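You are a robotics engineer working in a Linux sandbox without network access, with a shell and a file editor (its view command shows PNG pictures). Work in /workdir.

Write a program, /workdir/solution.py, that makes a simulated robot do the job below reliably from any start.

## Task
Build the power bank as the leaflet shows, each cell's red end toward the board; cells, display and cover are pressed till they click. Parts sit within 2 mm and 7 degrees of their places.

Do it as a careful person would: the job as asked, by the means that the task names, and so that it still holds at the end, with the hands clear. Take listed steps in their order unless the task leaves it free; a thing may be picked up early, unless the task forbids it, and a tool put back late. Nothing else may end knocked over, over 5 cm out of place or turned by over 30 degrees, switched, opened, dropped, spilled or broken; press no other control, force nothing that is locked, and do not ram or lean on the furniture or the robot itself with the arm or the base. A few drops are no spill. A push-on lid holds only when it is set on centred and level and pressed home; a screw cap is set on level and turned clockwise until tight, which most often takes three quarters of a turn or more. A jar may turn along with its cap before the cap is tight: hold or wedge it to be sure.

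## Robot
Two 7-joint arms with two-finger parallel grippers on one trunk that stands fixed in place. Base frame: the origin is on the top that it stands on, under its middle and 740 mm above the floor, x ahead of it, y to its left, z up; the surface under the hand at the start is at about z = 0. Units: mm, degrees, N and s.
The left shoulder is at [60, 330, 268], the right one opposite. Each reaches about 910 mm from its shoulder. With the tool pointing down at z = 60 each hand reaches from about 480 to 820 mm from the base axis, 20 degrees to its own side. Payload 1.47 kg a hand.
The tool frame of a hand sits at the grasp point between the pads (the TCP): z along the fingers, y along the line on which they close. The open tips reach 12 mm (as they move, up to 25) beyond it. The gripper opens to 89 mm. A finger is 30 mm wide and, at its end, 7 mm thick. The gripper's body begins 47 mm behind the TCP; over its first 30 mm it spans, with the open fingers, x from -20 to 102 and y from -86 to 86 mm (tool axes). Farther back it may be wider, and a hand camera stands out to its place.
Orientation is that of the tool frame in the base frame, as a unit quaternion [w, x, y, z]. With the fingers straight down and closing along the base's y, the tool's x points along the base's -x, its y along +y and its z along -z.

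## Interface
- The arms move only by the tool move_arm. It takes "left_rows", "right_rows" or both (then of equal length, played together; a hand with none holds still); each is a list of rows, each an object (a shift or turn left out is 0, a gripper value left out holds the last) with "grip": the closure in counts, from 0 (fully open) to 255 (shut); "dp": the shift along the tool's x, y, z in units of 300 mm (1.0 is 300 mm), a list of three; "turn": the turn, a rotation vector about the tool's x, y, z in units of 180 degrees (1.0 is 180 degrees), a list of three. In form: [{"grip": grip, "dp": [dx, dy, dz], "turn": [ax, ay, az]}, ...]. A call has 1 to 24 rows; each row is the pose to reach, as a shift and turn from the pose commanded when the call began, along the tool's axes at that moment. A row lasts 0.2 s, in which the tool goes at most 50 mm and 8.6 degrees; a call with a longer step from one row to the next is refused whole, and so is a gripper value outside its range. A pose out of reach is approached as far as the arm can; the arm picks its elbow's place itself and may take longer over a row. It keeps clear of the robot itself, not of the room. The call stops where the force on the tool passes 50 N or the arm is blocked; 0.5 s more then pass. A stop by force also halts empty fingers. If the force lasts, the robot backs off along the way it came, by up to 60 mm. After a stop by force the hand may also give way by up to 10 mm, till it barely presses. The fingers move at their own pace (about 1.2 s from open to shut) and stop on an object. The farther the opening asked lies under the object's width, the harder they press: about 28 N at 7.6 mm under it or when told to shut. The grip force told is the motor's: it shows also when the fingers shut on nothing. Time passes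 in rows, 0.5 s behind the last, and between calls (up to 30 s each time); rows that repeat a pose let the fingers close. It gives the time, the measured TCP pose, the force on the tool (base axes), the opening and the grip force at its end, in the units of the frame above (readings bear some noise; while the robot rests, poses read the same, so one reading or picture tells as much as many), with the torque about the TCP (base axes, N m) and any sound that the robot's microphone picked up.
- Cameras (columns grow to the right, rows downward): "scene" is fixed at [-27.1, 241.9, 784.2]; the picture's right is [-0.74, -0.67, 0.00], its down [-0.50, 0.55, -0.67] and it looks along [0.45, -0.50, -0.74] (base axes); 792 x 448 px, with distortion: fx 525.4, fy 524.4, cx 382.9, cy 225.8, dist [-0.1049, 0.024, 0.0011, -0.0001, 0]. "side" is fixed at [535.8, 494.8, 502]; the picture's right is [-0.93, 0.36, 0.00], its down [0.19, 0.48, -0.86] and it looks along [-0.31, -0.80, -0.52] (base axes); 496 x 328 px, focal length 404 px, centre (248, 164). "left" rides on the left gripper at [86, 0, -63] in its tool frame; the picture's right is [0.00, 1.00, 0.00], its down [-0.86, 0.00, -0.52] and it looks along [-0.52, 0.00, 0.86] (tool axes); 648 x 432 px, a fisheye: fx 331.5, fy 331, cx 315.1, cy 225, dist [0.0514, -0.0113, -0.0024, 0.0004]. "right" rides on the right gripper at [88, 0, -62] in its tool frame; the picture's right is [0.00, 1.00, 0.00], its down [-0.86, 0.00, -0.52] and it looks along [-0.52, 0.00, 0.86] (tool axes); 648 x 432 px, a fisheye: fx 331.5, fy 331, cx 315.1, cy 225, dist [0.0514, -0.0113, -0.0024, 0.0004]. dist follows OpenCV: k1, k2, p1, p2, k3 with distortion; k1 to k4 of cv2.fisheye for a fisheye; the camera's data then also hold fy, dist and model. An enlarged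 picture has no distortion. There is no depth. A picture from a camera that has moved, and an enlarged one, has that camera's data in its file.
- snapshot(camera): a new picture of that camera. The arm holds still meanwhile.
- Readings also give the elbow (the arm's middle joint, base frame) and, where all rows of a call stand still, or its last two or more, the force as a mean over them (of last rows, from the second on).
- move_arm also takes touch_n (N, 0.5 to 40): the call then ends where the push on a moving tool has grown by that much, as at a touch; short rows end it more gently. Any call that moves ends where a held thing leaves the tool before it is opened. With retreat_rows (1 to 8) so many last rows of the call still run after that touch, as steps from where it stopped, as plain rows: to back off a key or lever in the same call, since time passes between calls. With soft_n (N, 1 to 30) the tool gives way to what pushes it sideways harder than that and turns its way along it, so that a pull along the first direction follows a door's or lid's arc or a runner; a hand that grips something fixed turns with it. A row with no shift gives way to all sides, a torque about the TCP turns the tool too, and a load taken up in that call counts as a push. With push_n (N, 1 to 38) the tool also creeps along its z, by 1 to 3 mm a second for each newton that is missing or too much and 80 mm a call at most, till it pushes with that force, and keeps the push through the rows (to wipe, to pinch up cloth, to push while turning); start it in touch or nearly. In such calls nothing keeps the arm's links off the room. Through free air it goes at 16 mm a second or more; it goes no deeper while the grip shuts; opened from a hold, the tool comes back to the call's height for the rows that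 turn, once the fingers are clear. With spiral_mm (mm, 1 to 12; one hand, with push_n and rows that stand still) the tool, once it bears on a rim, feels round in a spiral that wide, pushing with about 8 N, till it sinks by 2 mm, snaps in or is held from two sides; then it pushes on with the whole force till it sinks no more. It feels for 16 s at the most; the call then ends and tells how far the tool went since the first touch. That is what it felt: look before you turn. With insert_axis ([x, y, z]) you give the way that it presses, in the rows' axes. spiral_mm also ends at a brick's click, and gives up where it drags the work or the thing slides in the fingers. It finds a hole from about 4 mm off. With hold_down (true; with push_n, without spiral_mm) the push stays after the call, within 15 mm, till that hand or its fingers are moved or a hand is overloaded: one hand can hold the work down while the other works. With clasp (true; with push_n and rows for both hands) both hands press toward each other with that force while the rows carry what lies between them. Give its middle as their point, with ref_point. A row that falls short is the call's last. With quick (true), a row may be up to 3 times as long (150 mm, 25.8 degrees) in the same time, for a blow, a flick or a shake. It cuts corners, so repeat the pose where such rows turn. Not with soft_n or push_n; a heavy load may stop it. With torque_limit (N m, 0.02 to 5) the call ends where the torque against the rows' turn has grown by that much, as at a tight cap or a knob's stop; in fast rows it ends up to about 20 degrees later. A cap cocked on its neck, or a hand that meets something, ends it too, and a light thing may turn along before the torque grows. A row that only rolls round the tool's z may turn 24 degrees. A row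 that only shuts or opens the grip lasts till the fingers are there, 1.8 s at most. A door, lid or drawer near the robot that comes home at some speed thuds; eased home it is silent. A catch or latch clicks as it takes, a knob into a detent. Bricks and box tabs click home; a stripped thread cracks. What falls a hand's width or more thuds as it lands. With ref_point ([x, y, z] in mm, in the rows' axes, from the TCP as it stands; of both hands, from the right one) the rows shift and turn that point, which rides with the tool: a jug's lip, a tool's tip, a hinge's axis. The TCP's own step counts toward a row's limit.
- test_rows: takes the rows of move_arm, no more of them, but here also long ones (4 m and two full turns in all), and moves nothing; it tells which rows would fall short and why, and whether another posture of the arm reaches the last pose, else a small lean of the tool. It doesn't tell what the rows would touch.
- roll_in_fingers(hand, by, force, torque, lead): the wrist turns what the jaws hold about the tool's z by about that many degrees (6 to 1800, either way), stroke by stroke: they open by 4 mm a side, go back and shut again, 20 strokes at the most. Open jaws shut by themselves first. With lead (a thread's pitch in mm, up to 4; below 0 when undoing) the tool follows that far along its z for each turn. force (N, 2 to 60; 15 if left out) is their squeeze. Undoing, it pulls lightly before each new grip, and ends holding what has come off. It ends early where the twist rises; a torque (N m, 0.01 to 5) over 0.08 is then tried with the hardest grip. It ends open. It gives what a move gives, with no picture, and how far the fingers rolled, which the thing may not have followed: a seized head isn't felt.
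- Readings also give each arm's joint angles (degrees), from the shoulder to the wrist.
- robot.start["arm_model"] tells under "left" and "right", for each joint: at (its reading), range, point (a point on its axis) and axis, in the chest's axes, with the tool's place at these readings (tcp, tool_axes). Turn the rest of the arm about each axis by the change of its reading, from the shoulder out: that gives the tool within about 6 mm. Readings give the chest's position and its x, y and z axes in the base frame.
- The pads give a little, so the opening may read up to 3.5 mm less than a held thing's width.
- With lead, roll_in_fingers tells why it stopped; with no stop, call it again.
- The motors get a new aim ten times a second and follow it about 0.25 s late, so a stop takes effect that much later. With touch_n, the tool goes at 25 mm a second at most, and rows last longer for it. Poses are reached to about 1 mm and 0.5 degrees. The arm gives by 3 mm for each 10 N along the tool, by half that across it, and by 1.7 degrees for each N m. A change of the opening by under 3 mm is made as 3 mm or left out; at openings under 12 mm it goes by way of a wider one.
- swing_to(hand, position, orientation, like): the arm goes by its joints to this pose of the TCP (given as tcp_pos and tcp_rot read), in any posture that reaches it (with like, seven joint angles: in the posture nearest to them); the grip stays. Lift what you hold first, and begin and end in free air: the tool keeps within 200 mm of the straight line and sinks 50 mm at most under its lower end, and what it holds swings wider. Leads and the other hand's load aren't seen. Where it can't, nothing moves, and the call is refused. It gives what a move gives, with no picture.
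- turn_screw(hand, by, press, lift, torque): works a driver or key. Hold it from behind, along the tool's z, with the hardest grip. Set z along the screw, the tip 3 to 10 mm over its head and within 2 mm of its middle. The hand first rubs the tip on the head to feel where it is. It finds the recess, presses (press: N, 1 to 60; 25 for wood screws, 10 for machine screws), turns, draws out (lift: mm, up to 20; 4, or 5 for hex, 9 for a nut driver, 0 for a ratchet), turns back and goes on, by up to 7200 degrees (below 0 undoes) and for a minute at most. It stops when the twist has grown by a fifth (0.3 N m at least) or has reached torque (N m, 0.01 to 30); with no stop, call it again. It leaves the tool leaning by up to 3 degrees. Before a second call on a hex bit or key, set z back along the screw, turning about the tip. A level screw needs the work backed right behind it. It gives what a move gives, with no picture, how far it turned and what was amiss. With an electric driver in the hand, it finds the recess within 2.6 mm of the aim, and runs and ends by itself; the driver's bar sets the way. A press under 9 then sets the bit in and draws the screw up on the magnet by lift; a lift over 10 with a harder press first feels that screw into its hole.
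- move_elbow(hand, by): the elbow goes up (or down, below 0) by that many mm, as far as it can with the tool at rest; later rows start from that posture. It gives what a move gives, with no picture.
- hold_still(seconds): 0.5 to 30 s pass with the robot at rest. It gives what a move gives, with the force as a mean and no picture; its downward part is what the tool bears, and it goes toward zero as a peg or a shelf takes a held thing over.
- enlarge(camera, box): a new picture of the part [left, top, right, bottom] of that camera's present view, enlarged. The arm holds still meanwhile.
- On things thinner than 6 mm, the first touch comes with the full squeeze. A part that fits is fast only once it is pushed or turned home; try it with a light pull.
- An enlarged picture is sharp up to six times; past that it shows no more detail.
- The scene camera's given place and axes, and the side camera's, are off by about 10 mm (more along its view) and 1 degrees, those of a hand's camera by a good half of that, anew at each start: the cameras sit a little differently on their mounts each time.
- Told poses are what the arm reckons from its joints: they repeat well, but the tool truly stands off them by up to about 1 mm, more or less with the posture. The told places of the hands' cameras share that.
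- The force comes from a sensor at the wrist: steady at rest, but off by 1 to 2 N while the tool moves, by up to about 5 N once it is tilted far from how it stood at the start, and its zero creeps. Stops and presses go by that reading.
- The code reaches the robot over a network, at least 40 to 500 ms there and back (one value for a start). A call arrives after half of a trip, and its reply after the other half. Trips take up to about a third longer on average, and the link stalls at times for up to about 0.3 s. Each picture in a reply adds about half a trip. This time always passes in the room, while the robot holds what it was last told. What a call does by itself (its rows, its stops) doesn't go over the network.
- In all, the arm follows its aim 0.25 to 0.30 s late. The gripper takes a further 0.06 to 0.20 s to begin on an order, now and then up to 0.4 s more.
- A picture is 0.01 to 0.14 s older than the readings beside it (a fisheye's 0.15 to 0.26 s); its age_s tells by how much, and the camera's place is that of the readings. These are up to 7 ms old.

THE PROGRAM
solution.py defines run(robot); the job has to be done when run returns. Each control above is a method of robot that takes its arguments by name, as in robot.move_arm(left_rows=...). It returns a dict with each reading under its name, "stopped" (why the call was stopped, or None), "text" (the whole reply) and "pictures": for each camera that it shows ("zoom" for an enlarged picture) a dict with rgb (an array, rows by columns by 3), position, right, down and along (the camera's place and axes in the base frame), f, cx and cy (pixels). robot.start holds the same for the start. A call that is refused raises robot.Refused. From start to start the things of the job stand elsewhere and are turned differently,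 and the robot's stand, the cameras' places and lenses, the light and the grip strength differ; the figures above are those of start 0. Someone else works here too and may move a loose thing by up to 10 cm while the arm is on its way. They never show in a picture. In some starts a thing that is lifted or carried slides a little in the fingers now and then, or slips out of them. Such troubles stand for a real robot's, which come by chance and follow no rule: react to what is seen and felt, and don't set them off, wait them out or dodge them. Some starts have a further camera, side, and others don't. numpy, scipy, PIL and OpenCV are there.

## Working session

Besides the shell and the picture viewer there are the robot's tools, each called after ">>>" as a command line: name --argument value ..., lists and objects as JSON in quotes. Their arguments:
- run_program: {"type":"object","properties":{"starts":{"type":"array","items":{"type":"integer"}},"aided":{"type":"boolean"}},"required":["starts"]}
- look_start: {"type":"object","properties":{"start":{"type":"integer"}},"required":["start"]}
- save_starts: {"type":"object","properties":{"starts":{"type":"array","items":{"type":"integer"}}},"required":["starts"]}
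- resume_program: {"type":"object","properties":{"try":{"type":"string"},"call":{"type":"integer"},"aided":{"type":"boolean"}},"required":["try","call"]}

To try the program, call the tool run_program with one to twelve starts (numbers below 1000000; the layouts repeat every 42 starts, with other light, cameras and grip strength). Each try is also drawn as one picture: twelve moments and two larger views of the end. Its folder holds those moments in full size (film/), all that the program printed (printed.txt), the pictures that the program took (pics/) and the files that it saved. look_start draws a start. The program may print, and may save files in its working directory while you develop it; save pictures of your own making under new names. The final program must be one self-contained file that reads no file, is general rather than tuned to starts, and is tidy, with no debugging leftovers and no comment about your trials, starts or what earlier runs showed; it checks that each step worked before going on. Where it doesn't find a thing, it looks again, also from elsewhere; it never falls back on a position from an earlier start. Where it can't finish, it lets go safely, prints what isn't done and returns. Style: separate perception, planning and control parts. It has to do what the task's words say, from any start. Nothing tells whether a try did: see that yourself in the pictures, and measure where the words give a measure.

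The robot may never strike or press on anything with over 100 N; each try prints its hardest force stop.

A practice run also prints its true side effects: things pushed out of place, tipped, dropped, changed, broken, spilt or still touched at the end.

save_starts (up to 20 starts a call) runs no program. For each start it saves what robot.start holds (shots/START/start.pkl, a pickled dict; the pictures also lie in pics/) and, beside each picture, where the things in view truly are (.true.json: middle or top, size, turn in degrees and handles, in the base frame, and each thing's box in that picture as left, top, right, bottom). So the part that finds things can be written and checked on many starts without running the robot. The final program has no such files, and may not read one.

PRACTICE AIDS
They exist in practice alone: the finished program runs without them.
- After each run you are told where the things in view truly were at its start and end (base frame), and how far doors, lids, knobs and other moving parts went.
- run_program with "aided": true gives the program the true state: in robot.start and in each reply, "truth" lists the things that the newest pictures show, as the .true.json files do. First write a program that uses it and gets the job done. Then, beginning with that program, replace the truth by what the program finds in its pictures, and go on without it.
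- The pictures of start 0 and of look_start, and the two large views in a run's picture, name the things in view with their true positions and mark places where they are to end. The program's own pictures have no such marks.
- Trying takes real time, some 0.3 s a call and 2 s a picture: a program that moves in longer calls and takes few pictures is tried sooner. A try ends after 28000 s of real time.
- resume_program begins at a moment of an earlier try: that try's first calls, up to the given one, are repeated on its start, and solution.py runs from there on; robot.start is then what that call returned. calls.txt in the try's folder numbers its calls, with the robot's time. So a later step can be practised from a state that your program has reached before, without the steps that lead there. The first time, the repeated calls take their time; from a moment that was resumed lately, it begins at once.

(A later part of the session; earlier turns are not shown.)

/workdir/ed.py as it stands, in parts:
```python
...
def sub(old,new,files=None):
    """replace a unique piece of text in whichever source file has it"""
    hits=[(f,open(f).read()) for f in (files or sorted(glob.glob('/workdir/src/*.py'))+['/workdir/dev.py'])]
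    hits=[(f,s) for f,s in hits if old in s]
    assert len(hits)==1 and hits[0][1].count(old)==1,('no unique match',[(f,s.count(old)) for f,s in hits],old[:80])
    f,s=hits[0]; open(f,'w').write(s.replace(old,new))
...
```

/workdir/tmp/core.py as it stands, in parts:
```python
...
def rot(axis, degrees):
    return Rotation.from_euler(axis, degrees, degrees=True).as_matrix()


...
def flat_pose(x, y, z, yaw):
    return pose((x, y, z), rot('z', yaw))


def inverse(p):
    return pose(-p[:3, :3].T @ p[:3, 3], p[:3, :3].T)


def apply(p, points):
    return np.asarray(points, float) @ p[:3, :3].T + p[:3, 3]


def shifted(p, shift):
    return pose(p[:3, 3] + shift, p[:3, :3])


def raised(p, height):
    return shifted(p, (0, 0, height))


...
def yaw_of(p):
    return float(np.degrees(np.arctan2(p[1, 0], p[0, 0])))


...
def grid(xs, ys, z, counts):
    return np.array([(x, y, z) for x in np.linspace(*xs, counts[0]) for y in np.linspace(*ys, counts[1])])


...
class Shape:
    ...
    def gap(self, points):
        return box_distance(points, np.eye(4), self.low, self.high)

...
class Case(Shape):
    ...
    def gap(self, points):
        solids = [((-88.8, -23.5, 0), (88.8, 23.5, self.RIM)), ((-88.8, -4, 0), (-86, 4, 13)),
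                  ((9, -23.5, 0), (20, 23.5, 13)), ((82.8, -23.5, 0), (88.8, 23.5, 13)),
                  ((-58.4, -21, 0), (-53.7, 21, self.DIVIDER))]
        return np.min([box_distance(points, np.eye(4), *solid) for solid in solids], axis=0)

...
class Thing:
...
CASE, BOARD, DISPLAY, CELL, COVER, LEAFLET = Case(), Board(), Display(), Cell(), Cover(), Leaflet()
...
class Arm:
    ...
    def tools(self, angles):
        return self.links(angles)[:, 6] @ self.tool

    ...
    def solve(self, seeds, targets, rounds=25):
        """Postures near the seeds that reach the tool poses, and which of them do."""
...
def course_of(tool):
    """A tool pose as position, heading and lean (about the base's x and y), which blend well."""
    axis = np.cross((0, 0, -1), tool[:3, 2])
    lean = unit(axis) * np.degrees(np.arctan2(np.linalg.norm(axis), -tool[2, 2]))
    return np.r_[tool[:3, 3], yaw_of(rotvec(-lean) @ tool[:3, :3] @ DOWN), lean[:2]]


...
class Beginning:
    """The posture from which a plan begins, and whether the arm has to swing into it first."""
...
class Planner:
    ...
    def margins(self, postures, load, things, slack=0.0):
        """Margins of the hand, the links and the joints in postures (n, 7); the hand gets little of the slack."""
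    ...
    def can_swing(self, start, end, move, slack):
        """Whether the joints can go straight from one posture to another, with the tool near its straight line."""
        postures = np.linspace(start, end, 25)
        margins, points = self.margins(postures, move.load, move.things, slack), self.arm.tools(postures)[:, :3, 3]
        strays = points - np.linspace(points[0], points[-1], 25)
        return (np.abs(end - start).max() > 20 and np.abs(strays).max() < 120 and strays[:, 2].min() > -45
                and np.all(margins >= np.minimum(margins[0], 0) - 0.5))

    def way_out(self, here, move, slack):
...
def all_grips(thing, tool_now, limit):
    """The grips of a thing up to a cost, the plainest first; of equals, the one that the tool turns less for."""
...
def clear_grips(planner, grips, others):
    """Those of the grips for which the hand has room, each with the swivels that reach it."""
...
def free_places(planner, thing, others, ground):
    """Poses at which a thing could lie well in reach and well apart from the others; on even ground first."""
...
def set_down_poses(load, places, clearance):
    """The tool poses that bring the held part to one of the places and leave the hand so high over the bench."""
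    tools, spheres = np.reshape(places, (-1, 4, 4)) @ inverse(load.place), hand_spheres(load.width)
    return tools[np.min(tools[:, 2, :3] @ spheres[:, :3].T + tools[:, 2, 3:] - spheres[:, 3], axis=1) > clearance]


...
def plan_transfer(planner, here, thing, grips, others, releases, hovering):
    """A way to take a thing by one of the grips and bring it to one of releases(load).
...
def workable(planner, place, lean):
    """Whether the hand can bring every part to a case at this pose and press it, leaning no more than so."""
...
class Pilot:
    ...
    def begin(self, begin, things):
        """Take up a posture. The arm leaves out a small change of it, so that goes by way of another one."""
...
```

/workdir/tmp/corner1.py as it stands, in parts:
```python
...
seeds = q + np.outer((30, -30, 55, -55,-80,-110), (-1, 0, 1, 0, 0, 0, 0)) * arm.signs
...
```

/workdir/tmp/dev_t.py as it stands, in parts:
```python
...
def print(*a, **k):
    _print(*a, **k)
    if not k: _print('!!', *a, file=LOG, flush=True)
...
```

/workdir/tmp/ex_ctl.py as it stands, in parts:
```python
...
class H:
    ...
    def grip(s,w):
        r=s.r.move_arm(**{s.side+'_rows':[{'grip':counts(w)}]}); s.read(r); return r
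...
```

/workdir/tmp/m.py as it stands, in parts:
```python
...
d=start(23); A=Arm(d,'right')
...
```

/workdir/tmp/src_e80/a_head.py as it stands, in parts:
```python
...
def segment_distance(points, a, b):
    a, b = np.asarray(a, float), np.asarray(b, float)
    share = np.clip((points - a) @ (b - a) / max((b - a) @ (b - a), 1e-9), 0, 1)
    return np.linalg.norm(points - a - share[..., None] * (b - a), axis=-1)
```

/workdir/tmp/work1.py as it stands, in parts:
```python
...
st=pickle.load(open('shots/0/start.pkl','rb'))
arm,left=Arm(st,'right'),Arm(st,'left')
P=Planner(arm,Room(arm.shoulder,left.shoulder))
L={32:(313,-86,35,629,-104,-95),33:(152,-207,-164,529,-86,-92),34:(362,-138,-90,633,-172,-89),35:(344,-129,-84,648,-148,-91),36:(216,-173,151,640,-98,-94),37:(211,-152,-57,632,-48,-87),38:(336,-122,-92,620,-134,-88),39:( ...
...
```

```bash
cd /workdir && cat >> tmp/corner1.py <<'E'
print('----')
for h in (50,100,150):
  tl=raised(P.hub,h)
  for aa,o in zip(*arm.solve(P.hub_postures,tl)):
    qs=np.linspace(q,aa,25); mg=P.margins(qs,load,(),5); pts=arm.tools(qs)[:,:3,3]; st=pts-np.linspace(pts[0],pts[-1],25); d=(mg-np.minimum(mg[0],0)).min(axis=0)
    print(h,aa,o,'margin',d.min().round(1),d.argmin()-n,'stray',np.abs(st).max().round(),st[:,2].min().round())
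print('same tool, all swivels')
tl=raised(tool,30)
for sw in (15,-20,50,-55,85):
    aa,o=arm.solve(P.seeds(tl[None],sw),tl); aa=aa[0]
    qs=np.linspace(q,aa,25); mg=P.margins(qs,load,(),5); pts=arm.tools(qs)[:,:3,3]; st=pts-np.linspace(pts[0],pts[-1],25); d=(mg-np.minimum(mg[0],0)).min(axis=0)
    print(sw,aa,o,'margin',d.min().round(1),d.argmin()-n,'stray',np.abs(st).max().round(),st[:,2].min().round())
E
OMP_NUM_THREADS=1 timeout 500 python3 tmp/corner1.py | sed -n '/----/,$p'
```

```text
----
50 [ 30.4  -8.8  14.9 140.    3.   48.6  -2.3] True margin -27.0 -66 stray 129.0 -114.0
50 [ 65.6  -9.1 -19.8 139.9  -4.1  48.7   3.2] True margin -56.5 -74 stray 136.0 -136.0
50 [ -4.5 -13.   49.1 139.7  12.9  49.6 -10. ] True margin 7.6 5 stray 121.0 -73.0
50 [100.2 -14.4 -53.7 139.6 -15.1  50.   11.8] True margin -71.3 -45 stray 155.0 -142.0
50 [-22.3 -20.9  65.8 139.   24.2  52.5 -18.8] True margin 7.6 5 stray 118.0 -46.0
100 [ 29.8 -13.3  15.  135.3   4.   57.7  -3.3] True margin -10.2 -74 stray 120.0 -120.0
100 [ 66.5 -13.7 -19.9 135.3  -5.5  57.8   4.5] True margin -41.5 -74 stray 141.0 -141.0
100 [ -7.8 -20.3  49.7 134.8  17.8  60.  -14.6] True margin 7.6 5 stray 102.0 -76.0
100 [104.  -22.7 -54.1 134.5 -20.9  60.9  17.1] True margin -53.7 -45 stray 142.0 -142.0
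100 [-15.3 -24.   56.1 134.4  22.5  61.5 -18.4] True margin 7.6 5 stray 101.0 -65.0
150 [ 28.5 -16.2  15.4 129.4   4.7  66.4  -4. ] True margin 4.4 -74 stray 127.0 -127.0
150 [ 68.2 -16.7 -20.6 129.3  -6.3  66.5   5.4] True margin -29.3 -74 stray 147.0 -147.0
150 [-11.  -25.3  49.3 128.6  20.2  69.7 -17.3] True margin 7.6 5 stray 81.0 -79.0
150 [104.6 -26.6 -51.2 128.5 -21.7  70.3  18.7] True margin -39.5 -60 stray 143.0 -143.0
150 [-14.  -26.8  51.5 128.5  22.   70.4 -18.9] True margin 7.6 5 stray 81.0 -75.0
same tool, all swivels
15 [ 40.6 -12.3  17.7 143.3  -7.2  65.6 152.3] [ True] margin -14.8 -41 stray 95.0 -84.0
-20 [ 76.7 -12.2 -17.6 143.  -14.3  67.  158.7] [ True] margin -50.9 -41 stray 125.0 -106.0
50 [  4.1 -19.7  53.  143.4   4.5  65.4 141.6] [ True] margin -0.3 -2 stray 74.0 -47.0
-55 [111.4 -18.4 -50.8 142.3 -23.8  70.3 167.4] [ True] margin -61.5 -2 stray 137.0 -115.0
85 [-15.4 -36.5  70.2 142.4  22.   69.6 125.7] [ True] margin 2.8 106 stray 77.0 -21.0
```

```bash
cd /workdir && grep -n "def segment_distance" -A6 src/a_head.py && cat > tmp/e82.py <<'E'
from ed import *
sub('''        strays = points - np.linspace(points[0], points[-1], 25)
        return (np.abs(end - start).max() > 20 and np.abs(strays).max() < 120 and strays[:, 2].min() > -45
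                and np.all(margins >= np.minimum(margins[0], 0) - 0.5))
''','''        return (np.abs(end - start).max() > 20 and np.all(margins >= np.minimum(margins[0], 0) - 0.5)
                and segment_distance(points, points[0], points[-1]).max() < 150
                and points[:, 2].min() > points[[0, -1], 2].min() - 40)
''')
E
PYTHONPATH=. python3 tmp/e82.py && sh build.sh && OMP_NUM_THREADS=1 timeout 500 python3 tmp/corner1.py | sed -n 9,11p
```

```text
118:def segment_distance(points, a, b):
119-    a, b = np.asarray(a, float), np.asarray(b, float)
120-    share = np.clip((points - a) @ (b - a) / max((b - a) @ (b - a), 1e-9), 0, 1)
121-    return np.linalg.norm(points - a - share[..., None] * (b - a), axis=-1)
122-
[False, False] True
[False, False] True
[True, True] True
```

>>> run_program --starts '[40,82,83,75]'

```text
start 40: the program ran to its end; ended at 539 s after 342 calls; force stops 0; side effects: none; picture: runs/070_start40/film.png
truly, at the start (base frame, mm): power bank case middle [349.0, -436.0, 7.0], turned -176.0 degrees; charger board middle [318.0, 87.0, 14.0], turned -110.0 degrees; purple cell middle [163.0, -179.0, 9.0], turned 1.0 degrees; purple cell middle [294.0, -89.0, 11.0], turned -19.0 degrees; purple cell middle [259.0, -242.0, 9.0], turned -2.0 degrees; purple cell middle [160.0, -272.0, 9.0], turned -166.0 degrees; charge display middle [387.0, 62.0, 14.0], turned -110.0 degrees; power bank cover middle [466.0, -140.0, 10.0], turned -89.0 degrees; cell mat middle [399.0, -323.0, 4.0], turned -90.0 degrees; black work mat middle [416.0, -141.0, 2.0], turned -89.0 degrees; power bank leaflet middle [630.0, -106.0, 133.0], turned -88.0 degrees; small parts mat middle [350.0, 75.0, 5.0], turned -110.0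 degrees; scrap tray middle [399.0, 213.0, 11.0], turned -90.0 degrees
truly, at the end (base frame, mm): power bank case middle [364.0, -415.0, 7.0], turned 178.0 degrees; charger board middle [436.0, -418.0, 11.0], turned 178.0 degrees; purple cell middle [385.0, -427.0, 11.0], turned 177.0 degrees; purple cell middle [314.0, -424.0, 11.0], turned 178.0 degrees; purple cell middle [386.0, -405.0, 11.0], turned 178.0 degrees; purple cell middle [315.0, -402.0, 11.0], turned 178.0 degrees; charge display middle [431.0, -418.0, 16.0], turned 177.0 degrees; power bank cover middle [364.0, -415.0, 17.0], turned 178.0 degrees; black work mat middle [416.0, -141.0, 2.0], turned -89.0 degrees; small parts mat middle [350.0, 75.0, 5.0], turned -110.0 degrees; power bank leaflet middle [630.0, -106.0, 133.0], turned -88.0 degrees; scrap tray middle [399.0, 213.0, 11.0], turned -90.0 degrees; cell mat middle [399.0, -323.0, 4.0], turned -90.0 degrees; phone cover middle [369.0, 398.0, 29.0], turned -90.0 degrees; blue battery middle [429.0, 590.0, 14.0], turned -90.0 degrees; green parts mat middle [389.0, 590.0, 5.0], turned -90.0 degrees
board: the case was out of reach of a grip and was shoved
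board: the case was out of reach of a grip and was shoved
cell: the cell lies askew
cell: the fingers have no room at the seat
The power bank is built.
calls 342 pictures 83 cpu 56

start 82: the program ran to its end; ended at 694 s after 352 calls; force stops 0; side effects: none; picture: runs/070_start82/film.png
truly, at the start (base frame, mm): power bank case middle [349.0, -436.0, 7.0], turned -176.0 degrees; charger board middle [318.0, 87.0, 14.0], turned -110.0 degrees; purple cell middle [163.0, -179.0, 9.0], turned 1.0 degrees; purple cell middle [294.0, -89.0, 11.0], turned -19.0 degrees; purple cell middle [259.0, -242.0, 9.0], turned -2.0 degrees; purple cell middle [160.0, -272.0, 9.0], turned -166.0 degrees; charge display middle [387.0, 62.0, 14.0], turned -110.0 degrees; power bank cover middle [466.0, -140.0, 10.0], turned -89.0 degrees; power bank leaflet middle [630.0, -106.0, 133.0], turned -88.0 degrees; black work mat middle [416.0, -141.0, 2.0], turned -89.0 degrees; cell mat middle [399.0, -323.0, 4.0], turned -90.0 degrees; small parts mat middle [350.0, 75.0, 5.0], turned -110.0 degrees; scrap tray middle [399.0, 213.0, 11.0], turned -90.0 degrees
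truly, at the end (base frame, mm): power bank case middle [367.0, -415.0, 7.0], turned 179.0 degrees; charger board middle [439.0, -416.0, 11.0], turned 179.0 degrees; purple cell middle [388.0, -427.0, 11.0], turned 180.0 degrees; purple cell middle [317.0, -426.0, 11.0], turned 180.0 degrees; purple cell middle [388.0, -405.0, 11.0], turned 179.0 degrees; purple cell middle [317.0, -404.0, 11.0], turned 179.0 degrees; charge display middle [435.0, -416.0, 16.0], turned 179.0 degrees; power bank cover middle [367.0, -415.0, 17.0], turned 179.0 degrees; black work mat middle [416.0, -141.0, 2.0], turned -89.0 degrees; small parts mat middle [350.0, 75.0, 5.0], turned -110.0 degrees; power bank leaflet middle [630.0, -106.0, 133.0], turned -88.0 degrees; scrap tray middle [399.0, 213.0, 11.0], turned -90.0 degrees; cell mat middle [399.0, -323.0, 4.0], turned -90.0 degrees; phone cover middle [369.0, 398.0, 29.0], turned -90.0 degrees; blue battery middle [429.0, 590.0, 14.0], turned -90.0 degrees; green parts mat middle [389.0, 590.0, 5.0], turned -90.0 degrees
board: the case was out of reach of a grip and was shoved
board: the case was out of reach of a grip and was shoved
board: there is no way to the seat of the board
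board: the board lies askew
The power bank is built.
calls 352 pictures 83 cpu 61

start 83: the program ran to its end; ended at 1094 s after 596 calls; force stops 0; side effects: none; picture: runs/070_start83/film.png
truly, at the start (base frame, mm): power bank case middle [130.0, -161.0, 7.0], turned -67.0 degrees; charger board middle [180.0, 55.0, 14.0], turned -95.0 degrees; purple cell middle [272.0, -52.0, 12.0], turned 83.0 degrees; purple cell middle [258.0, -161.0, 12.0], turned 160.0 degrees; purple cell middle [304.0, -244.0, 12.0], turned -84.0 degrees; purple cell middle [386.0, -262.0, 9.0], turned 169.0 degrees; charge display middle [254.0, 48.0, 14.0], turned -95.0 degrees; power bank cover middle [354.0, -138.0, 10.0], turned -90.0 degrees; power bank leaflet middle [539.0, -106.0, 133.0], turned -91.0 degrees; black work mat middle [304.0, -138.0, 2.0], turned -90.0 degrees; cell mat middle [299.0, -323.0, 4.0], turned -90.0 degrees; small parts mat middle [214.0, 52.0, 5.0], turned -95.0 degrees; scrap tray middle [299.0, 213.0, 11.0], turned -90.0 degrees
truly, at the end (base frame, mm): power bank case middle [182.0, -29.0, 12.0], turned -96.0 degrees; charger board middle [190.0, 41.0, 20.0], turned -96.0 degrees; purple cell middle [173.0, -8.0, 18.0], turned -96.0 degrees; purple cell middle [195.0, -10.0, 18.0], turned -95.0 degrees; purple cell middle [165.0, -78.0, 13.0], turned -97.0 degrees; purple cell middle [187.0, -81.0, 13.0], turned -97.0 degrees; charge display middle [189.0, 36.0, 25.0], turned -97.0 degrees; power bank cover middle [182.0, -30.0, 22.0], turned -96.0 degrees; black work mat middle [304.0, -138.0, 2.0], turned -90.0 degrees; power bank leaflet middle [539.0, -106.0, 133.0], turned -91.0 degrees; small parts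 mat middle [214.0, 53.0, 5.0], turned -96.0 degrees; scrap tray middle [299.0, 213.0, 11.0], turned -90.0 degrees; cell mat middle [299.0, -323.0, 4.0], turned -90.0 degrees; orange phone leaflet middle [533.0, 398.0, 133.0], turned -90.0 degrees; phone cover middle [269.0, 398.0, 29.0], turned -90.0 degrees; blue battery middle [329.0, 590.0, 14.0], turned -90.0 degrees
board: the fingers have no room at the seat
board: the fingers shut at 16 mm, not on the board
board: the fingers shut at 16 mm, not on the board
board: the board lies askew
board: the fingers shut at 16 mm, not on the board
board: the board was out of reach of a grip and was shoved
board: the fingers shut at 16 mm, not on the board
board: the fingers shut at 16 mm, not on the board
board: the board was out of reach of a grip and was shoved
board: the board was out of reach of a grip and was shoved
board: the board was out of reach of a grip and was shoved
board: the board is not seen where it was
The power bank is built.
calls 596 pictures 146 cpu 176

start 75: the program ran to its end; ended at 434 s after 289 calls; force stops 0; side effects: none; picture: runs/070_start75/film.png
truly, at the start (base frame, mm): power bank case middle [152.0, -207.0, 8.0], turned -164.0 degrees; charger board middle [203.0, 76.0, 14.0], turned -88.0 degrees; purple cell middle [261.0, -65.0, 12.0], turned -134.0 degrees; purple cell middle [237.0, -411.0, 9.0], turned -169.0 degrees; purple cell middle [283.0, -320.0, 12.0], turned 22.0 degrees; purple cell middle [438.0, -435.0, 9.0], turned 132.0 degrees; charge display middle [277.0, 78.0, 14.0], turned -88.0 degrees; power bank cover middle [355.0, -154.0, 10.0], turned -89.0 degrees; power bank leaflet middle [529.0, -86.0, 133.0], turned -92.0 degrees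; black work mat middle [305.0, -155.0, 2.0], turned -89.0 degrees; small parts mat middle [237.0, 77.0, 5.0], turned -88.0 degrees; cell mat middle [299.0, -323.0, 4.0], turned -90.0 degrees; scrap tray middle [299.0, 213.0, 11.0], turned -90.0 degrees
truly, at the end (base frame, mm): power bank case middle [180.0, -71.0, 7.0], turned -104.0 degrees; charger board middle [197.0, -2.0, 11.0], turned -104.0 degrees; purple cell middle [175.0, -48.0, 11.0], turned -104.0 degrees; purple cell middle [158.0, -117.0, 11.0], turned -104.0 degrees; purple cell middle [196.0, -53.0, 11.0], turned -103.0 degrees; purple cell middle [179.0, -122.0, 11.0], turned -104.0 degrees; charge display middle [196.0, -6.0, 16.0], turned -103.0 degrees; power bank cover middle [180.0, -71.0, 17.0], turned -104.0 degrees; power bank leaflet middle [529.0, -86.0, 133.0], turned -92.0 degrees; black work mat middle [305.0, -155.0, 2.0], turned -89.0 degrees; small parts mat middle [237.0, 77.0, 5.0], turned -88.0 degrees; scrap tray middle [299.0, 213.0, 11.0], turned -90.0 degrees; cell mat middle [299.0, -324.0, 4.0], turned -90.0 degrees; orange phone leaflet middle [533.0, 398.0, 133.0], turned -90.0 degrees; phone cover middle [269.0, 398.0, 29.0], turned -90.0 degrees; blue battery middle [329.0, 590.0, 14.0], turned -90.0 degrees
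The power bank is built.
calls 289 pictures 76 cpu 40
```

```bash
cd /workdir && grep -nE "^(!!|[<>] (plan|shift|lay_down|fetch|place)|rests_on)|TOUCH" runs/070_start40/log.txt | cut -c1-170 | head -42
```

```text
104:> shift case(349.9 -436.5 0.5 | -0.1 0.1 -176.5)
105:> plan case(349.9 -436.5 0.5 | -0.1 0.1 -176.5)
106:< plan 0.0s None
107:< shift 0.0s 
114:!! board: the case was out of reach of a grip and was shoved
122:> shift case(349.9 -423.0 0.4 | -0.1 0.0 179.3)
123:> plan case(349.9 -423.0 0.4 | -0.1 0.0 179.3)
124:< plan 0.0s None
125:< shift 0.0s 
130:!! board: the case was out of reach of a grip and was shoved
138:> fetch board
139:> plan board(319.6 88.3 10.2 | -0.0 0.0 -110.3)
140:< plan 3.1s cost 0 open 47.0 swing False (320.9 92.1 37.0 | 180.0 0.0 -110.3)
149:> plan board(318.1 86.7 11.0 | -0.0 0.0 -110.4)
150:< plan 0.1s cost 0 open 47.0 swing False (319.5 90.4 37.8 | 180.0 0.0 -110.4)
155:< fetch 3.5s 
156:> place board
184:rests_on board [ 1.   0.1  1.3 -0.8  0.9  0. ] True
185:< place 1.2s 
186:rests_on board [ 1.   0.1  1.3 -0.8  0.9  0. ] True
189:> fetch display
190:> plan display(389.0 61.1 12.2 | -0.0 0.0 -110.3)
191:< plan 0.2s cost 0 open 35.0 swing False (389.0 61.1 40.1 | 180.0 0.0 -110.3)
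197:> plan display(387.7 61.5 10.6 | -0.0 0.0 -110.4)
198:< plan 0.1s cost 0 open 35.0 swing False (387.7 61.5 38.5 | 180.0 0.0 -110.4)
203:< fetch 0.5s 
204:> place display
225:rests_on display [-0.3 -0.2  1.5  0.   0.  -0.7] True
226:< place 0.8s 
227:rests_on display [-0.3 -0.2  1.5  0.   0.  -0.7] True
235:> fetch cell
236:> plan cell(259.0 -241.9 9.2 | 0.0 0.0 -2.0)
237:< plan 0.3s cost 6 open 29.4 swing False (275.0 -242.5 29.6 | 180.0 -0.0 178.0)
247:> plan cell(259.3 -242.0 9.5 | 0.0 0.0 -2.0)
248:< plan 0.2s cost 6 open 29.4 swing False (275.3 -242.5 30.0 | 180.0 -0.0 178.0)
253:< fetch 0.7s 
254:> place cell
292:rests_on cell [-0.9 -0.1  7.8  0.   0.   0. ] True
293:< place 2.1s 
294:rests_on cell [-0.9 -0.1  7.8  0.   0.   0. ] True
302:> fetch cell
303:> plan cell(160.4 -271.1 8.6 | -0.0 0.0 -166.4)
```

```bash
cd /workdir && grep -nE "^(!!|< plan|> (plan case|shift|lay_down|fetch|place)|rests_on)" runs/070_start83/log.txt | cut -c1-150 | head -90
```

```text
114:> shift case(129.6 -160.5 0.3 | 0.0 -0.0 -66.5)
115:> plan case(129.6 -160.5 0.3 | 0.0 -0.0 -66.5)
116:< plan 8.0s None
118:> fetch board
120:< plan 0.4s None
121:> shift board(179.5 54.6 9.8 | -0.0 -0.0 -94.9)
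123:< plan 0.3s cost 0 open 47.0 swing False (179.8 58.6 36.6 | -180.0 0.0 85.1)
130:< plan 0.3s cost 0 open 47.0 swing False (180.4 59.1 36.9 | 180.0 -0.0 84.9)
135:> lay_down
147:< plan 0.4s None
149:< plan 7.2s cost 41 open 36.0 swing False (196.4 -11.2 31.3 | 179.8 20.0 -5.0)
157:< plan 0.2s cost 41 open 36.0 swing False (194.8 -11.2 30.2 | 179.8 20.0 -5.0)
163:> place board
177:> lay_down
195:!! board: the fingers have no room at the seat
202:> fetch board
204:< plan 0.4s None
205:> shift board(161.7 -49.5 1.8 | 0.2 0.0 -66.1)
207:< plan 0.3s cost 0 open 47.0 swing False (160.0 -45.9 28.7 | -179.8 0.0 -66.1)
213:< plan 0.3s cost 0 open 47.0 swing False (157.7 -46.8 26.8 | -179.8 0.0 -65.9)
218:> lay_down
232:< plan 0.4s None
234:< plan 9.5s cost 41 open 36.0 swing False (175.0 -43.6 31.5 | 179.4 -20.0 -155.4)
244:< plan 0.3s cost 41 open 36.0 swing False (174.5 -42.6 32.5 | -178.0 -19.6 -156.7)
249:!! board: the fingers shut at 16 mm, not on the board
259:> fetch board
261:< plan 0.4s None
262:> shift board(160.7 -53.8 0.6 | 0.7 -1.8 -73.1)
264:< plan 0.3s cost 0 open 47.0 swing False (159.0 -49.3 27.3 | -179.3 -1.8 -73.1)
276:< plan 0.3s cost 0 open 47.0 swing False (158.9 -49.8 27.7 | -179.3 -1.8 -73.3)
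281:> lay_down
293:< plan 0.4s None
295:< plan 8.7s cost 41 open 36.0 swing False (176.1 -45.0 31.5 | 179.8 -20.1 -163.2)
305:< plan 0.3s cost 41 open 36.0 swing False (175.0 -44.4 33.0 | -178.0 -17.4 -164.7)
310:!! board: the fingers shut at 16 mm, not on the board
322:> fetch board
324:< plan 0.3s None
325:> shift board(162.0 -54.7 0.6 | -0.0 -0.0 -82.1)
327:< plan 0.3s cost 0 open 47.0 swing False (161.4 -50.8 27.4 | -180.0 0.0 97.9)
334:< plan 0.3s cost 0 open 47.0 swing False (161.6 -51.3 27.2 | -180.0 0.0 97.9)
339:> lay_down
351:< plan 0.4s None
353:< plan 5.4s cost 44 open 36.0 swing False (170.7 -48.8 32.0 | -180.0 29.7 7.8)
361:< plan 0.2s cost 44 open 36.0 swing False (174.1 -48.6 34.5 | -179.6 28.9 7.9)
367:> place board
415:rests_on board [ 0.3 -1.   2.2 -2.7  0.   0.2] False
416:!! board: the board lies askew
426:rests_on board [-1.   0.   4.7 -3.   3.   0.7] False
427:> fetch board
429:< plan 0.1s None
430:> shift board(101.4 -94.2 11.7 | -3.1 3.0 -65.6)
432:< plan 4.7s cost 41 open 36.0 swing False (118.4 -88.3 41.8 | -176.7 23.0 25.7)
441:< plan 0.2s cost 35 open 36.0 swing False (127.2 -85.8 47.6 | -180.0 10.0 23.7)
446:!! board: the fingers shut at 16 mm, not on the board
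457:rests_on board [ 2.4  7.8  9.3 -1.7 -3.8  0.2] False
458:> fetch board
460:< plan 0.3s None
461:> shift board(109.8 -94.3 16.4 | -1.8 -3.8 -65.9)
463:< plan 2.7s cost 41 open 36.0 swing False (112.8 -90.7 47.8 | 175.6 31.7 21.7)
480:< plan 0.1s None
482:< plan 7.6s None
485:< plan 2.3s None
490:!! board: the board was out of reach of a grip and was shoved
502:rests_on board [ 2.2  2.6  8.4  0.2 -0.  -0.2] False
503:> fetch board
505:< plan 0.1s None
506:> shift board(104.7 -96.1 15.6 | 0.0 -0.0 -66.4)
508:< plan 4.7s cost 41 open 36.0 swing False (119.6 -89.6 46.7 | 180.0 20.0 23.6)
517:< plan 0.2s cost 35 open 36.0 swing False (126.5 -86.0 48.6 | -180.0 10.0 23.8)
522:!! board: the fingers shut at 16 mm, not on the board
534:rests_on board [-1.3  4.1  5.3 -1.2  4.5  0.8] False
535:> fetch board
537:< plan 0.1s None
538:> shift board(104.7 -92.7 12.0 | -1.4 4.4 -65.4)
540:< plan 1.9s cost 38 open 36.0 swing False (114.7 -90.8 42.8 | -175.3 21.3 26.3)
549:< plan 0.2s cost 38 open 36.0 swing False (119.7 -89.2 48.8 | -180.0 20.0 23.7)
554:!! board: the fingers shut at 16 mm, not on the board
568:rests_on board [ 0.4 -2.3  0.9 -2.9 -0.3  1.2] False
569:> fetch board
571:< plan 0.0s None
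572:> shift board(99.9 -96.3 8.1 | -3.0 -0.3 -65.0)
574:< plan 5.1s None
577:< plan 3.0s None
587:!! board: the board was out of reach of a grip and was shoved
604:rests_on board [-0.5 -1.9  0.6  0.1  0.  -1.1] False
605:> fetch board
607:< plan 0.1s None
608:> shift board(95.9 -87.6 7.6 | -0.0 0.0 -67.2)
610:< plan 1.5s None
613:< plan 1.6s None
```

View /workdir/runs/070_start83/film.png

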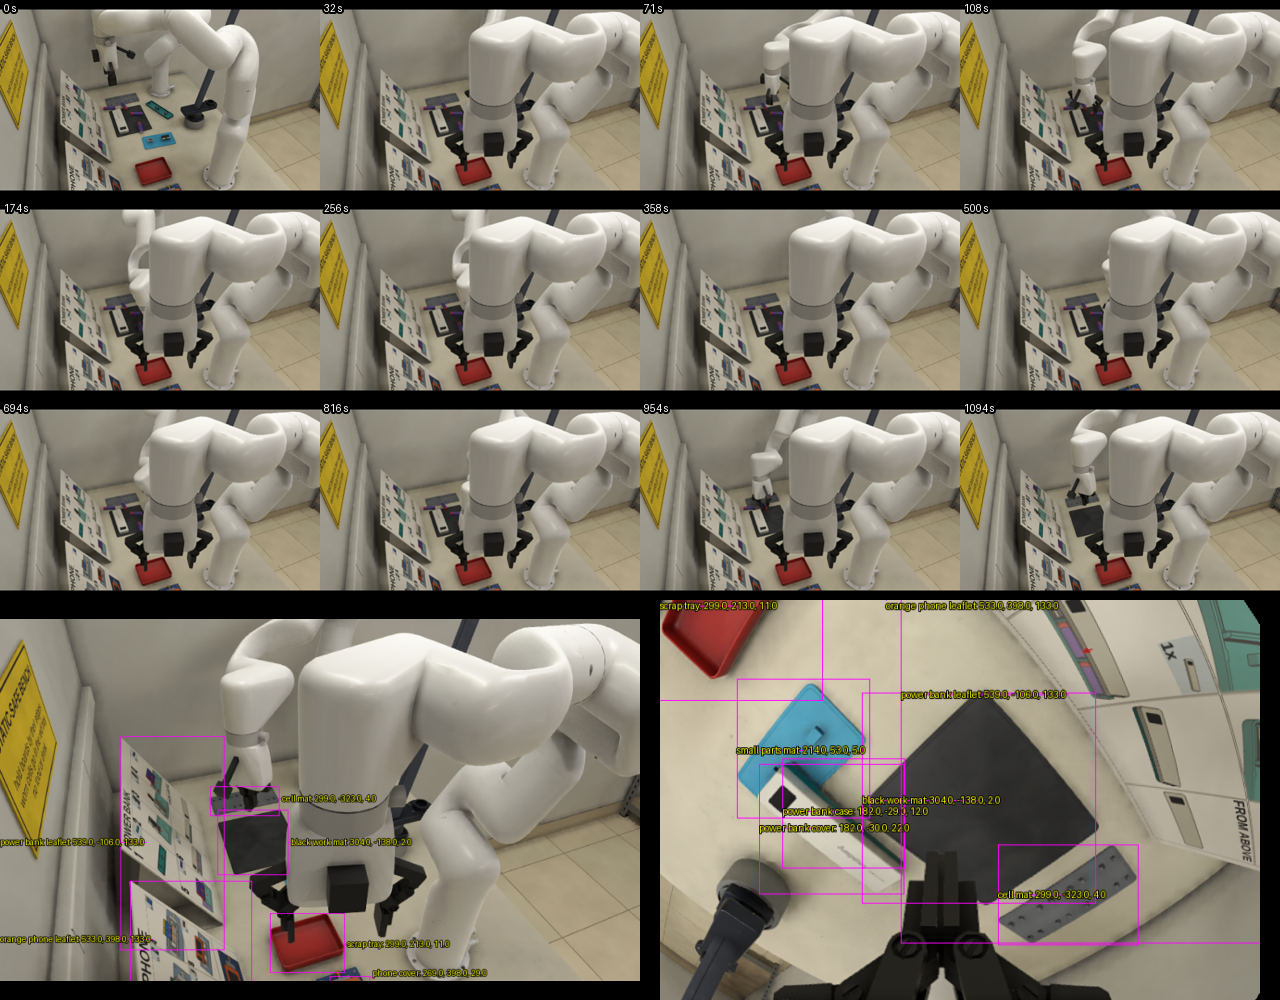

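```bash
cd /workdir && sed -n 95,116p runs/070_start83/log.txt | cut -c1-150; grep -nE "^> (shift|plan) case" -A1 runs/070_start83/log.txt | cut -c1-130; cat > tmp/work4.py <<'E'
import sys; sys.path.insert(0,'.'); sys.path.insert(0,'tmp')
from work1 import *
class G:
    def __init__(s,mats): s.mats=mats
    def evenness(s,p):
        if not len(p): return 1.0
        ins=[np.all(np.abs(apply(inverse(flat_pose(x,y,0,a)),p)[:,:2])<(w/2,h/2),axis=1) for x,y,a,w,h in s.mats]
        return max(ins[0].mean(),(~np.any(ins,axis=0)).mean())
S={41:([(COVER,354,-138,3,-90),(CELL,386,-262,9,169),(CELL,272,-52,12,83),(CELL,258,-161,12,160),(CELL,304,-244,12,-84),(BOARD,180,55,10,-95),(DISPLAY,254,48,10,-95)],[(304,-138,-90,210,180),(299,-323,-90,90,190),(214,52,-95,80,150),(299,213,-90,100,130)]),
   40:([(COVER,466,-140,3,-89),(CELL,163,-179,9,1),(CELL,294,-89,11,-19),(CELL,259,-242,9,-2),(CELL,160,-272,9,-166),(BOARD,318,87,10,-110),(DISPLAY,387,62,10,-110)],[(416,-141,-89,210,180),(399,-323,-90,90,190),(350,75,-110,80,150),(399,213,-90,100,130)]),
   33:([(COVER,355,-154,3,-89),(CELL,261,-65,12,-134),(CELL,237,-411,9,-169),(CELL,283,-320,12,22),(CELL,438,-435,9,132),(BOARD,203,76,10,-88),(DISPLAY,277,78,10,-88)],[(305,-155,-89,210,180),(299,-323,-90,90,190),(237,77,-88,80,150),(299,213,-90,100,130)])}
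def scene(s,dy=0):
    x,y,a,lx,ly,la=L[s]; P.room.leaflet=Thing(LEAFLET,flat_pose(lx,ly,0,la))
    return Thing(CASE,flat_pose(x,y+dy,0,a)),tuple(Thing(k,flat_pose(*v)) for k,*v in S[s][0]),G(S[s][1])
def sh(p): return (*p[:2,3].round().astype(int).tolist(),round(yaw_of(p)))
if __name__=='__main__':
  for s,dy in ((41,0),(40,14)):
    c,others,g=scene(s,dy); places=free_places(P,c,others,g)
    fp=grid((-93,93),(-35,35),0,(13,5))
    print(s,len(places),[(sh(p),round(g.evenness(apply(p,fp)),2),int(workable(P,p,0))) for p in places[:12]])
    gr=all_grips(c,P.hub,np.inf); print('clear',len(list(clear_grips(P,gr,others))))
    for p in places[:6]:
        plan=plan_transfer(P,Beginning(P.hub_postures[0],P.hub),c,gr,others,lambda load:set_down_poses(load,[p],1.2),False)
        print(sh(p),plan and (plan.grip.cost,course_of(plan.grip.tool).round(),plan.begin.swing))
E
OMP_NUM_THREADS=1 timeout 550 python3 tmp/work4.py
```

```text
  fit p20 examine display span 8 q 0.21 n 212 (648.0 -236.5 8.1 | 0.0 0.0 149.3) d [ 3.2 -0.2  1.1  0.   0.   0.8]
  fit p20 examine display span 8 q 0.21 n 212 (648.0 -236.4 8.2 | 0.0 1.0 149.2) d [ 3.3 -0.2  1.2  0.   1.   0.6]
  fit p20 fit_lying display span 4 q 0.39 n 212 (655.5 -254.9 5.5 | 23.2 -8.3 -20.3) d [ 1.7  3.2 -1.3  5.  -8.4  1.2]
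  fit p20 fit_lying display span 4 q 0.40 n 212 (648.5 -258.2 5.3 | -5.4 19.3 -22.7) d [-4.5 -0.   0.1 -4.1  1.5 -4. ]
  fit p20 fit_lying display span 4 q 0.54 n 212 (651.2 -260.7 6.0 | -11.8 0.1 -26.6) d [-0.5 -1.  -0.   6.2  2.2 -7.8]
  fit p20 fit_lying display span 4 q 0.42 n 212 (654.4 -261.5 4.0 | -5.4 -9.0 -25.6) d [-0.1 -1.3  0.2 -7.   9.4 -6.5]
  fit p20 fit_lying display span 4 q 0.43 n 212 (653.2 -260.4 4.8 | -3.5 -4.5 -24.8) d [-0.8  0.7  1.4 -9.6 -4.6  1.9]
  fit p20 fit_lying display span 4 q 0.44 n 212 (649.4 -259.4 7.9 | -13.7 15.8 -32.5) d [-1.3  0.   1.3 -0.7 -1.4 -2.4]
  fit p20 fit_lying display span 4 q 0.38 n 212 (653.6 -263.9 8.0 | -35.0 2.2 -25.4) d [ 5.1 -0.8 -0.4 -5.2  1.2  2.1]
  fit p20 fit_lying display span 4 q 0.39 n 212 (652.5 -261.6 5.8 | -14.3 -15.8 -24.7) d [ 0.2 -0.2 -0.6 -2.5  2.1 -1.3]
  fit p22 examine display span 8 q 1.00 n 212 (253.3 47.9 9.8 | -0.0 0.0 -95.1) d [ -0.2   0.    2.8   0.    0.  -19.9]
< sweep 4.7s leaflet 0.00 None
  #64 move_arm 6 {}  [334.  -50.5 149.3] w 88.8 F [0.  0.1 0. ]    
  #65 swing_to 0 {}  [335.  -49.9  99.5] w 88.8 F [0.2 0.1 0.2]   [ -2  -4  48 143   4  39  -3] [ -5.  -4.  50. 143.   5.  39.  -4.]
  #66 move_arm 9 {}  [ 368.4 -187.2  319.6] w 88.8 F [-0.1  0.3 -0.3]   [  9 -65  15 166  30  35 -22] 
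> sweep
  #67 hold_still 0 {}  [ 368.5 -186.9  319.3] w 88.8 F [-0.1  0.2 -0.3]    
  snapshot p23 (368.5 -186.9 319.3 | -179.7 -45.1 25.1)
< sweep 0.8s leaflet 0.69 (537.5 -104.1 0.0 | 0.0 0.0 -92.0)
> shift case(129.6 -160.5 0.3 | 0.0 -0.0 -66.5)
> plan case(129.6 -160.5 0.3 | 0.0 -0.0 -66.5)
< plan 8.0s None
114:> shift case(129.6 -160.5 0.3 | 0.0 -0.0 -66.5)
115:> plan case(129.6 -160.5 0.3 | 0.0 -0.0 -66.5)
116-< plan 8.0s None
--
700:> shift case(123.6 -147.2 0.3 | -0.1 -0.0 -66.4)
701:> plan case(123.6 -147.2 0.3 | -0.1 -0.0 -66.4)
702-< plan 4.4s cost 24 open 58.0 swing True (128.7 -158.9 30.2 | 179.9 -30.0 -66.3)
--
712:> plan case(123.4 -147.5 0.2 | -0.1 -0.1 -66.5)
713-< plan 1.1s cost 24 open 58.0 swing False (128.5 -159.1 30.1 | 179.9 -30.1 -66.4)
41 1 [((180, -70, -97), np.float64(0.88), 1)]
clear 38
(180, -70, -97) None
40 138 [((220, -50, -116), np.float64(1.0), 1), ((200, -50, -116), np.float64(1.0), 1), ((220, -30, -146), np.float64(1.0), 1), ((260, -10, -176), np.float64(0.95), 1), ((240, -10, -176), np.float64(0.98), 1), ((180, -50, -116), np.float64(1.0), 1), ((200, -50, -86), np.float64(1.0), 1), ((200, -50, 94), np.float64(1.0), 1), ((220, -30, -116), np.float64(1.0), 1), ((180, -50, -86), np.float64(1.0), 1), ((180, -50, 94), np.float64(1.0), 1), ((200, -30, -116), np.float64(1.0), 1)]
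clear 70
(220, -50, -116) (np.float64(19.0), array([ 379., -420.,   26.,    4.,    0.,    0.]), True)
(200, -50, -116) (np.float64(24.0), array([ 380., -420.,   29., -176.,   -1.,   20.]), False)
(220, -30, -146) (np.float64(19.0), array([ 350., -422.,   29.,    4.,   -1.,   20.]), True)
(260, -10, -176) (np.float64(24.0), array([ 380., -420.,   29., -176.,   -1.,   20.]), False)
(240, -10, -176) (np.float64(24.0), array([ 380., -420.,   29., -176.,   -1.,   20.]), False)
(180, -50, -116) (np.float64(24.0), array([ 380., -420.,   29., -176.,   -1.,   20.]), False)
```

```bash
cd /workdir && cat > tmp/work5.py <<'E'
import sys; sys.path.insert(0,'.'); sys.path.insert(0,'tmp')
from work4 import *
for s in (41,33,40):
    c,others,g=scene(s); t=time.time(); fp=grid((-89,89),(-23,23),0,(13,5))
    for length in (12,18,30,45,60,100):
        row=[]
        for h in range(0,360,30):
            way=rot('z',yaw_of(c.pose)+h)[:,0]; p=shifted(c.pose,length*way)
            w=workable(P,p,0) if P.room.gap(apply(p,fp)).min()>0 else False
            if w: row.append((h,round(float(g.evenness(apply(p,fp))),2),round(float(min(o.gap(apply(p,fp)+(0,0,6)).min() for o in others)))))
        print(s,length,row,round(time.time()-t),flush=True)
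E
OMP_NUM_THREADS=1 timeout 550 python3 tmp/work5.py
```

```text
41 12 [] 0
41 18 [] 1
41 30 [] 1
41 45 [] 2
41 60 [] 2
41 100 [(90, 0.62, -3)] 3
33 12 [] 0
33 18 [] 1
33 30 [] 2
33 45 [] 3
33 60 [] 4
33 100 [] 6
40 12 [] 1
40 18 [] 2
40 30 [(270, 1.0, 123), (300, 1.0, 127)] 3
40 45 [(210, 1.0, 129), (240, 0.97, 114), (270, 0.91, 109)] 5
40 60 [(210, 1.0, 123), (240, 0.77, 102), (270, 0.72, 96)] 7
40 100 [(210, 0.77, 105), (240, 0.15, 72), (270, 0.31, 59)] 9
```

```bash
cd /workdir && OMP_NUM_THREADS=1 timeout 550 python3 tmp/work1.py
```

```text
0 (273.0, -187.0, 33.0) [0, 0, 1, 1]
6 (268.0, -147.0, 1.0) [0, 1, 1, 1]
8 (277.0, -181.0, 62.0) [0, 1, 1, 1]
14 (220.0, -90.0, 67.0) [0, 1, 1, 1]
16 (155.0, -72.0, -15.0) [0, 0, 0, 1]
21 (262.0, -209.0, 173.0) [0, 0, 1, 1]
33 (152, -207, -164) [0, 0, 0, 0]
36 (216, -173, 151) [0, 0, 1, 1]
37 (211, -152, -57) [0, 0, 1, 1]
39 (230, -120, -146) [0, 1, 1, 1]
40 (349, -436, -176) [0, 0, 0, 0]
41 (130, -161, -67) [0, 0, 0, 0]
42
```

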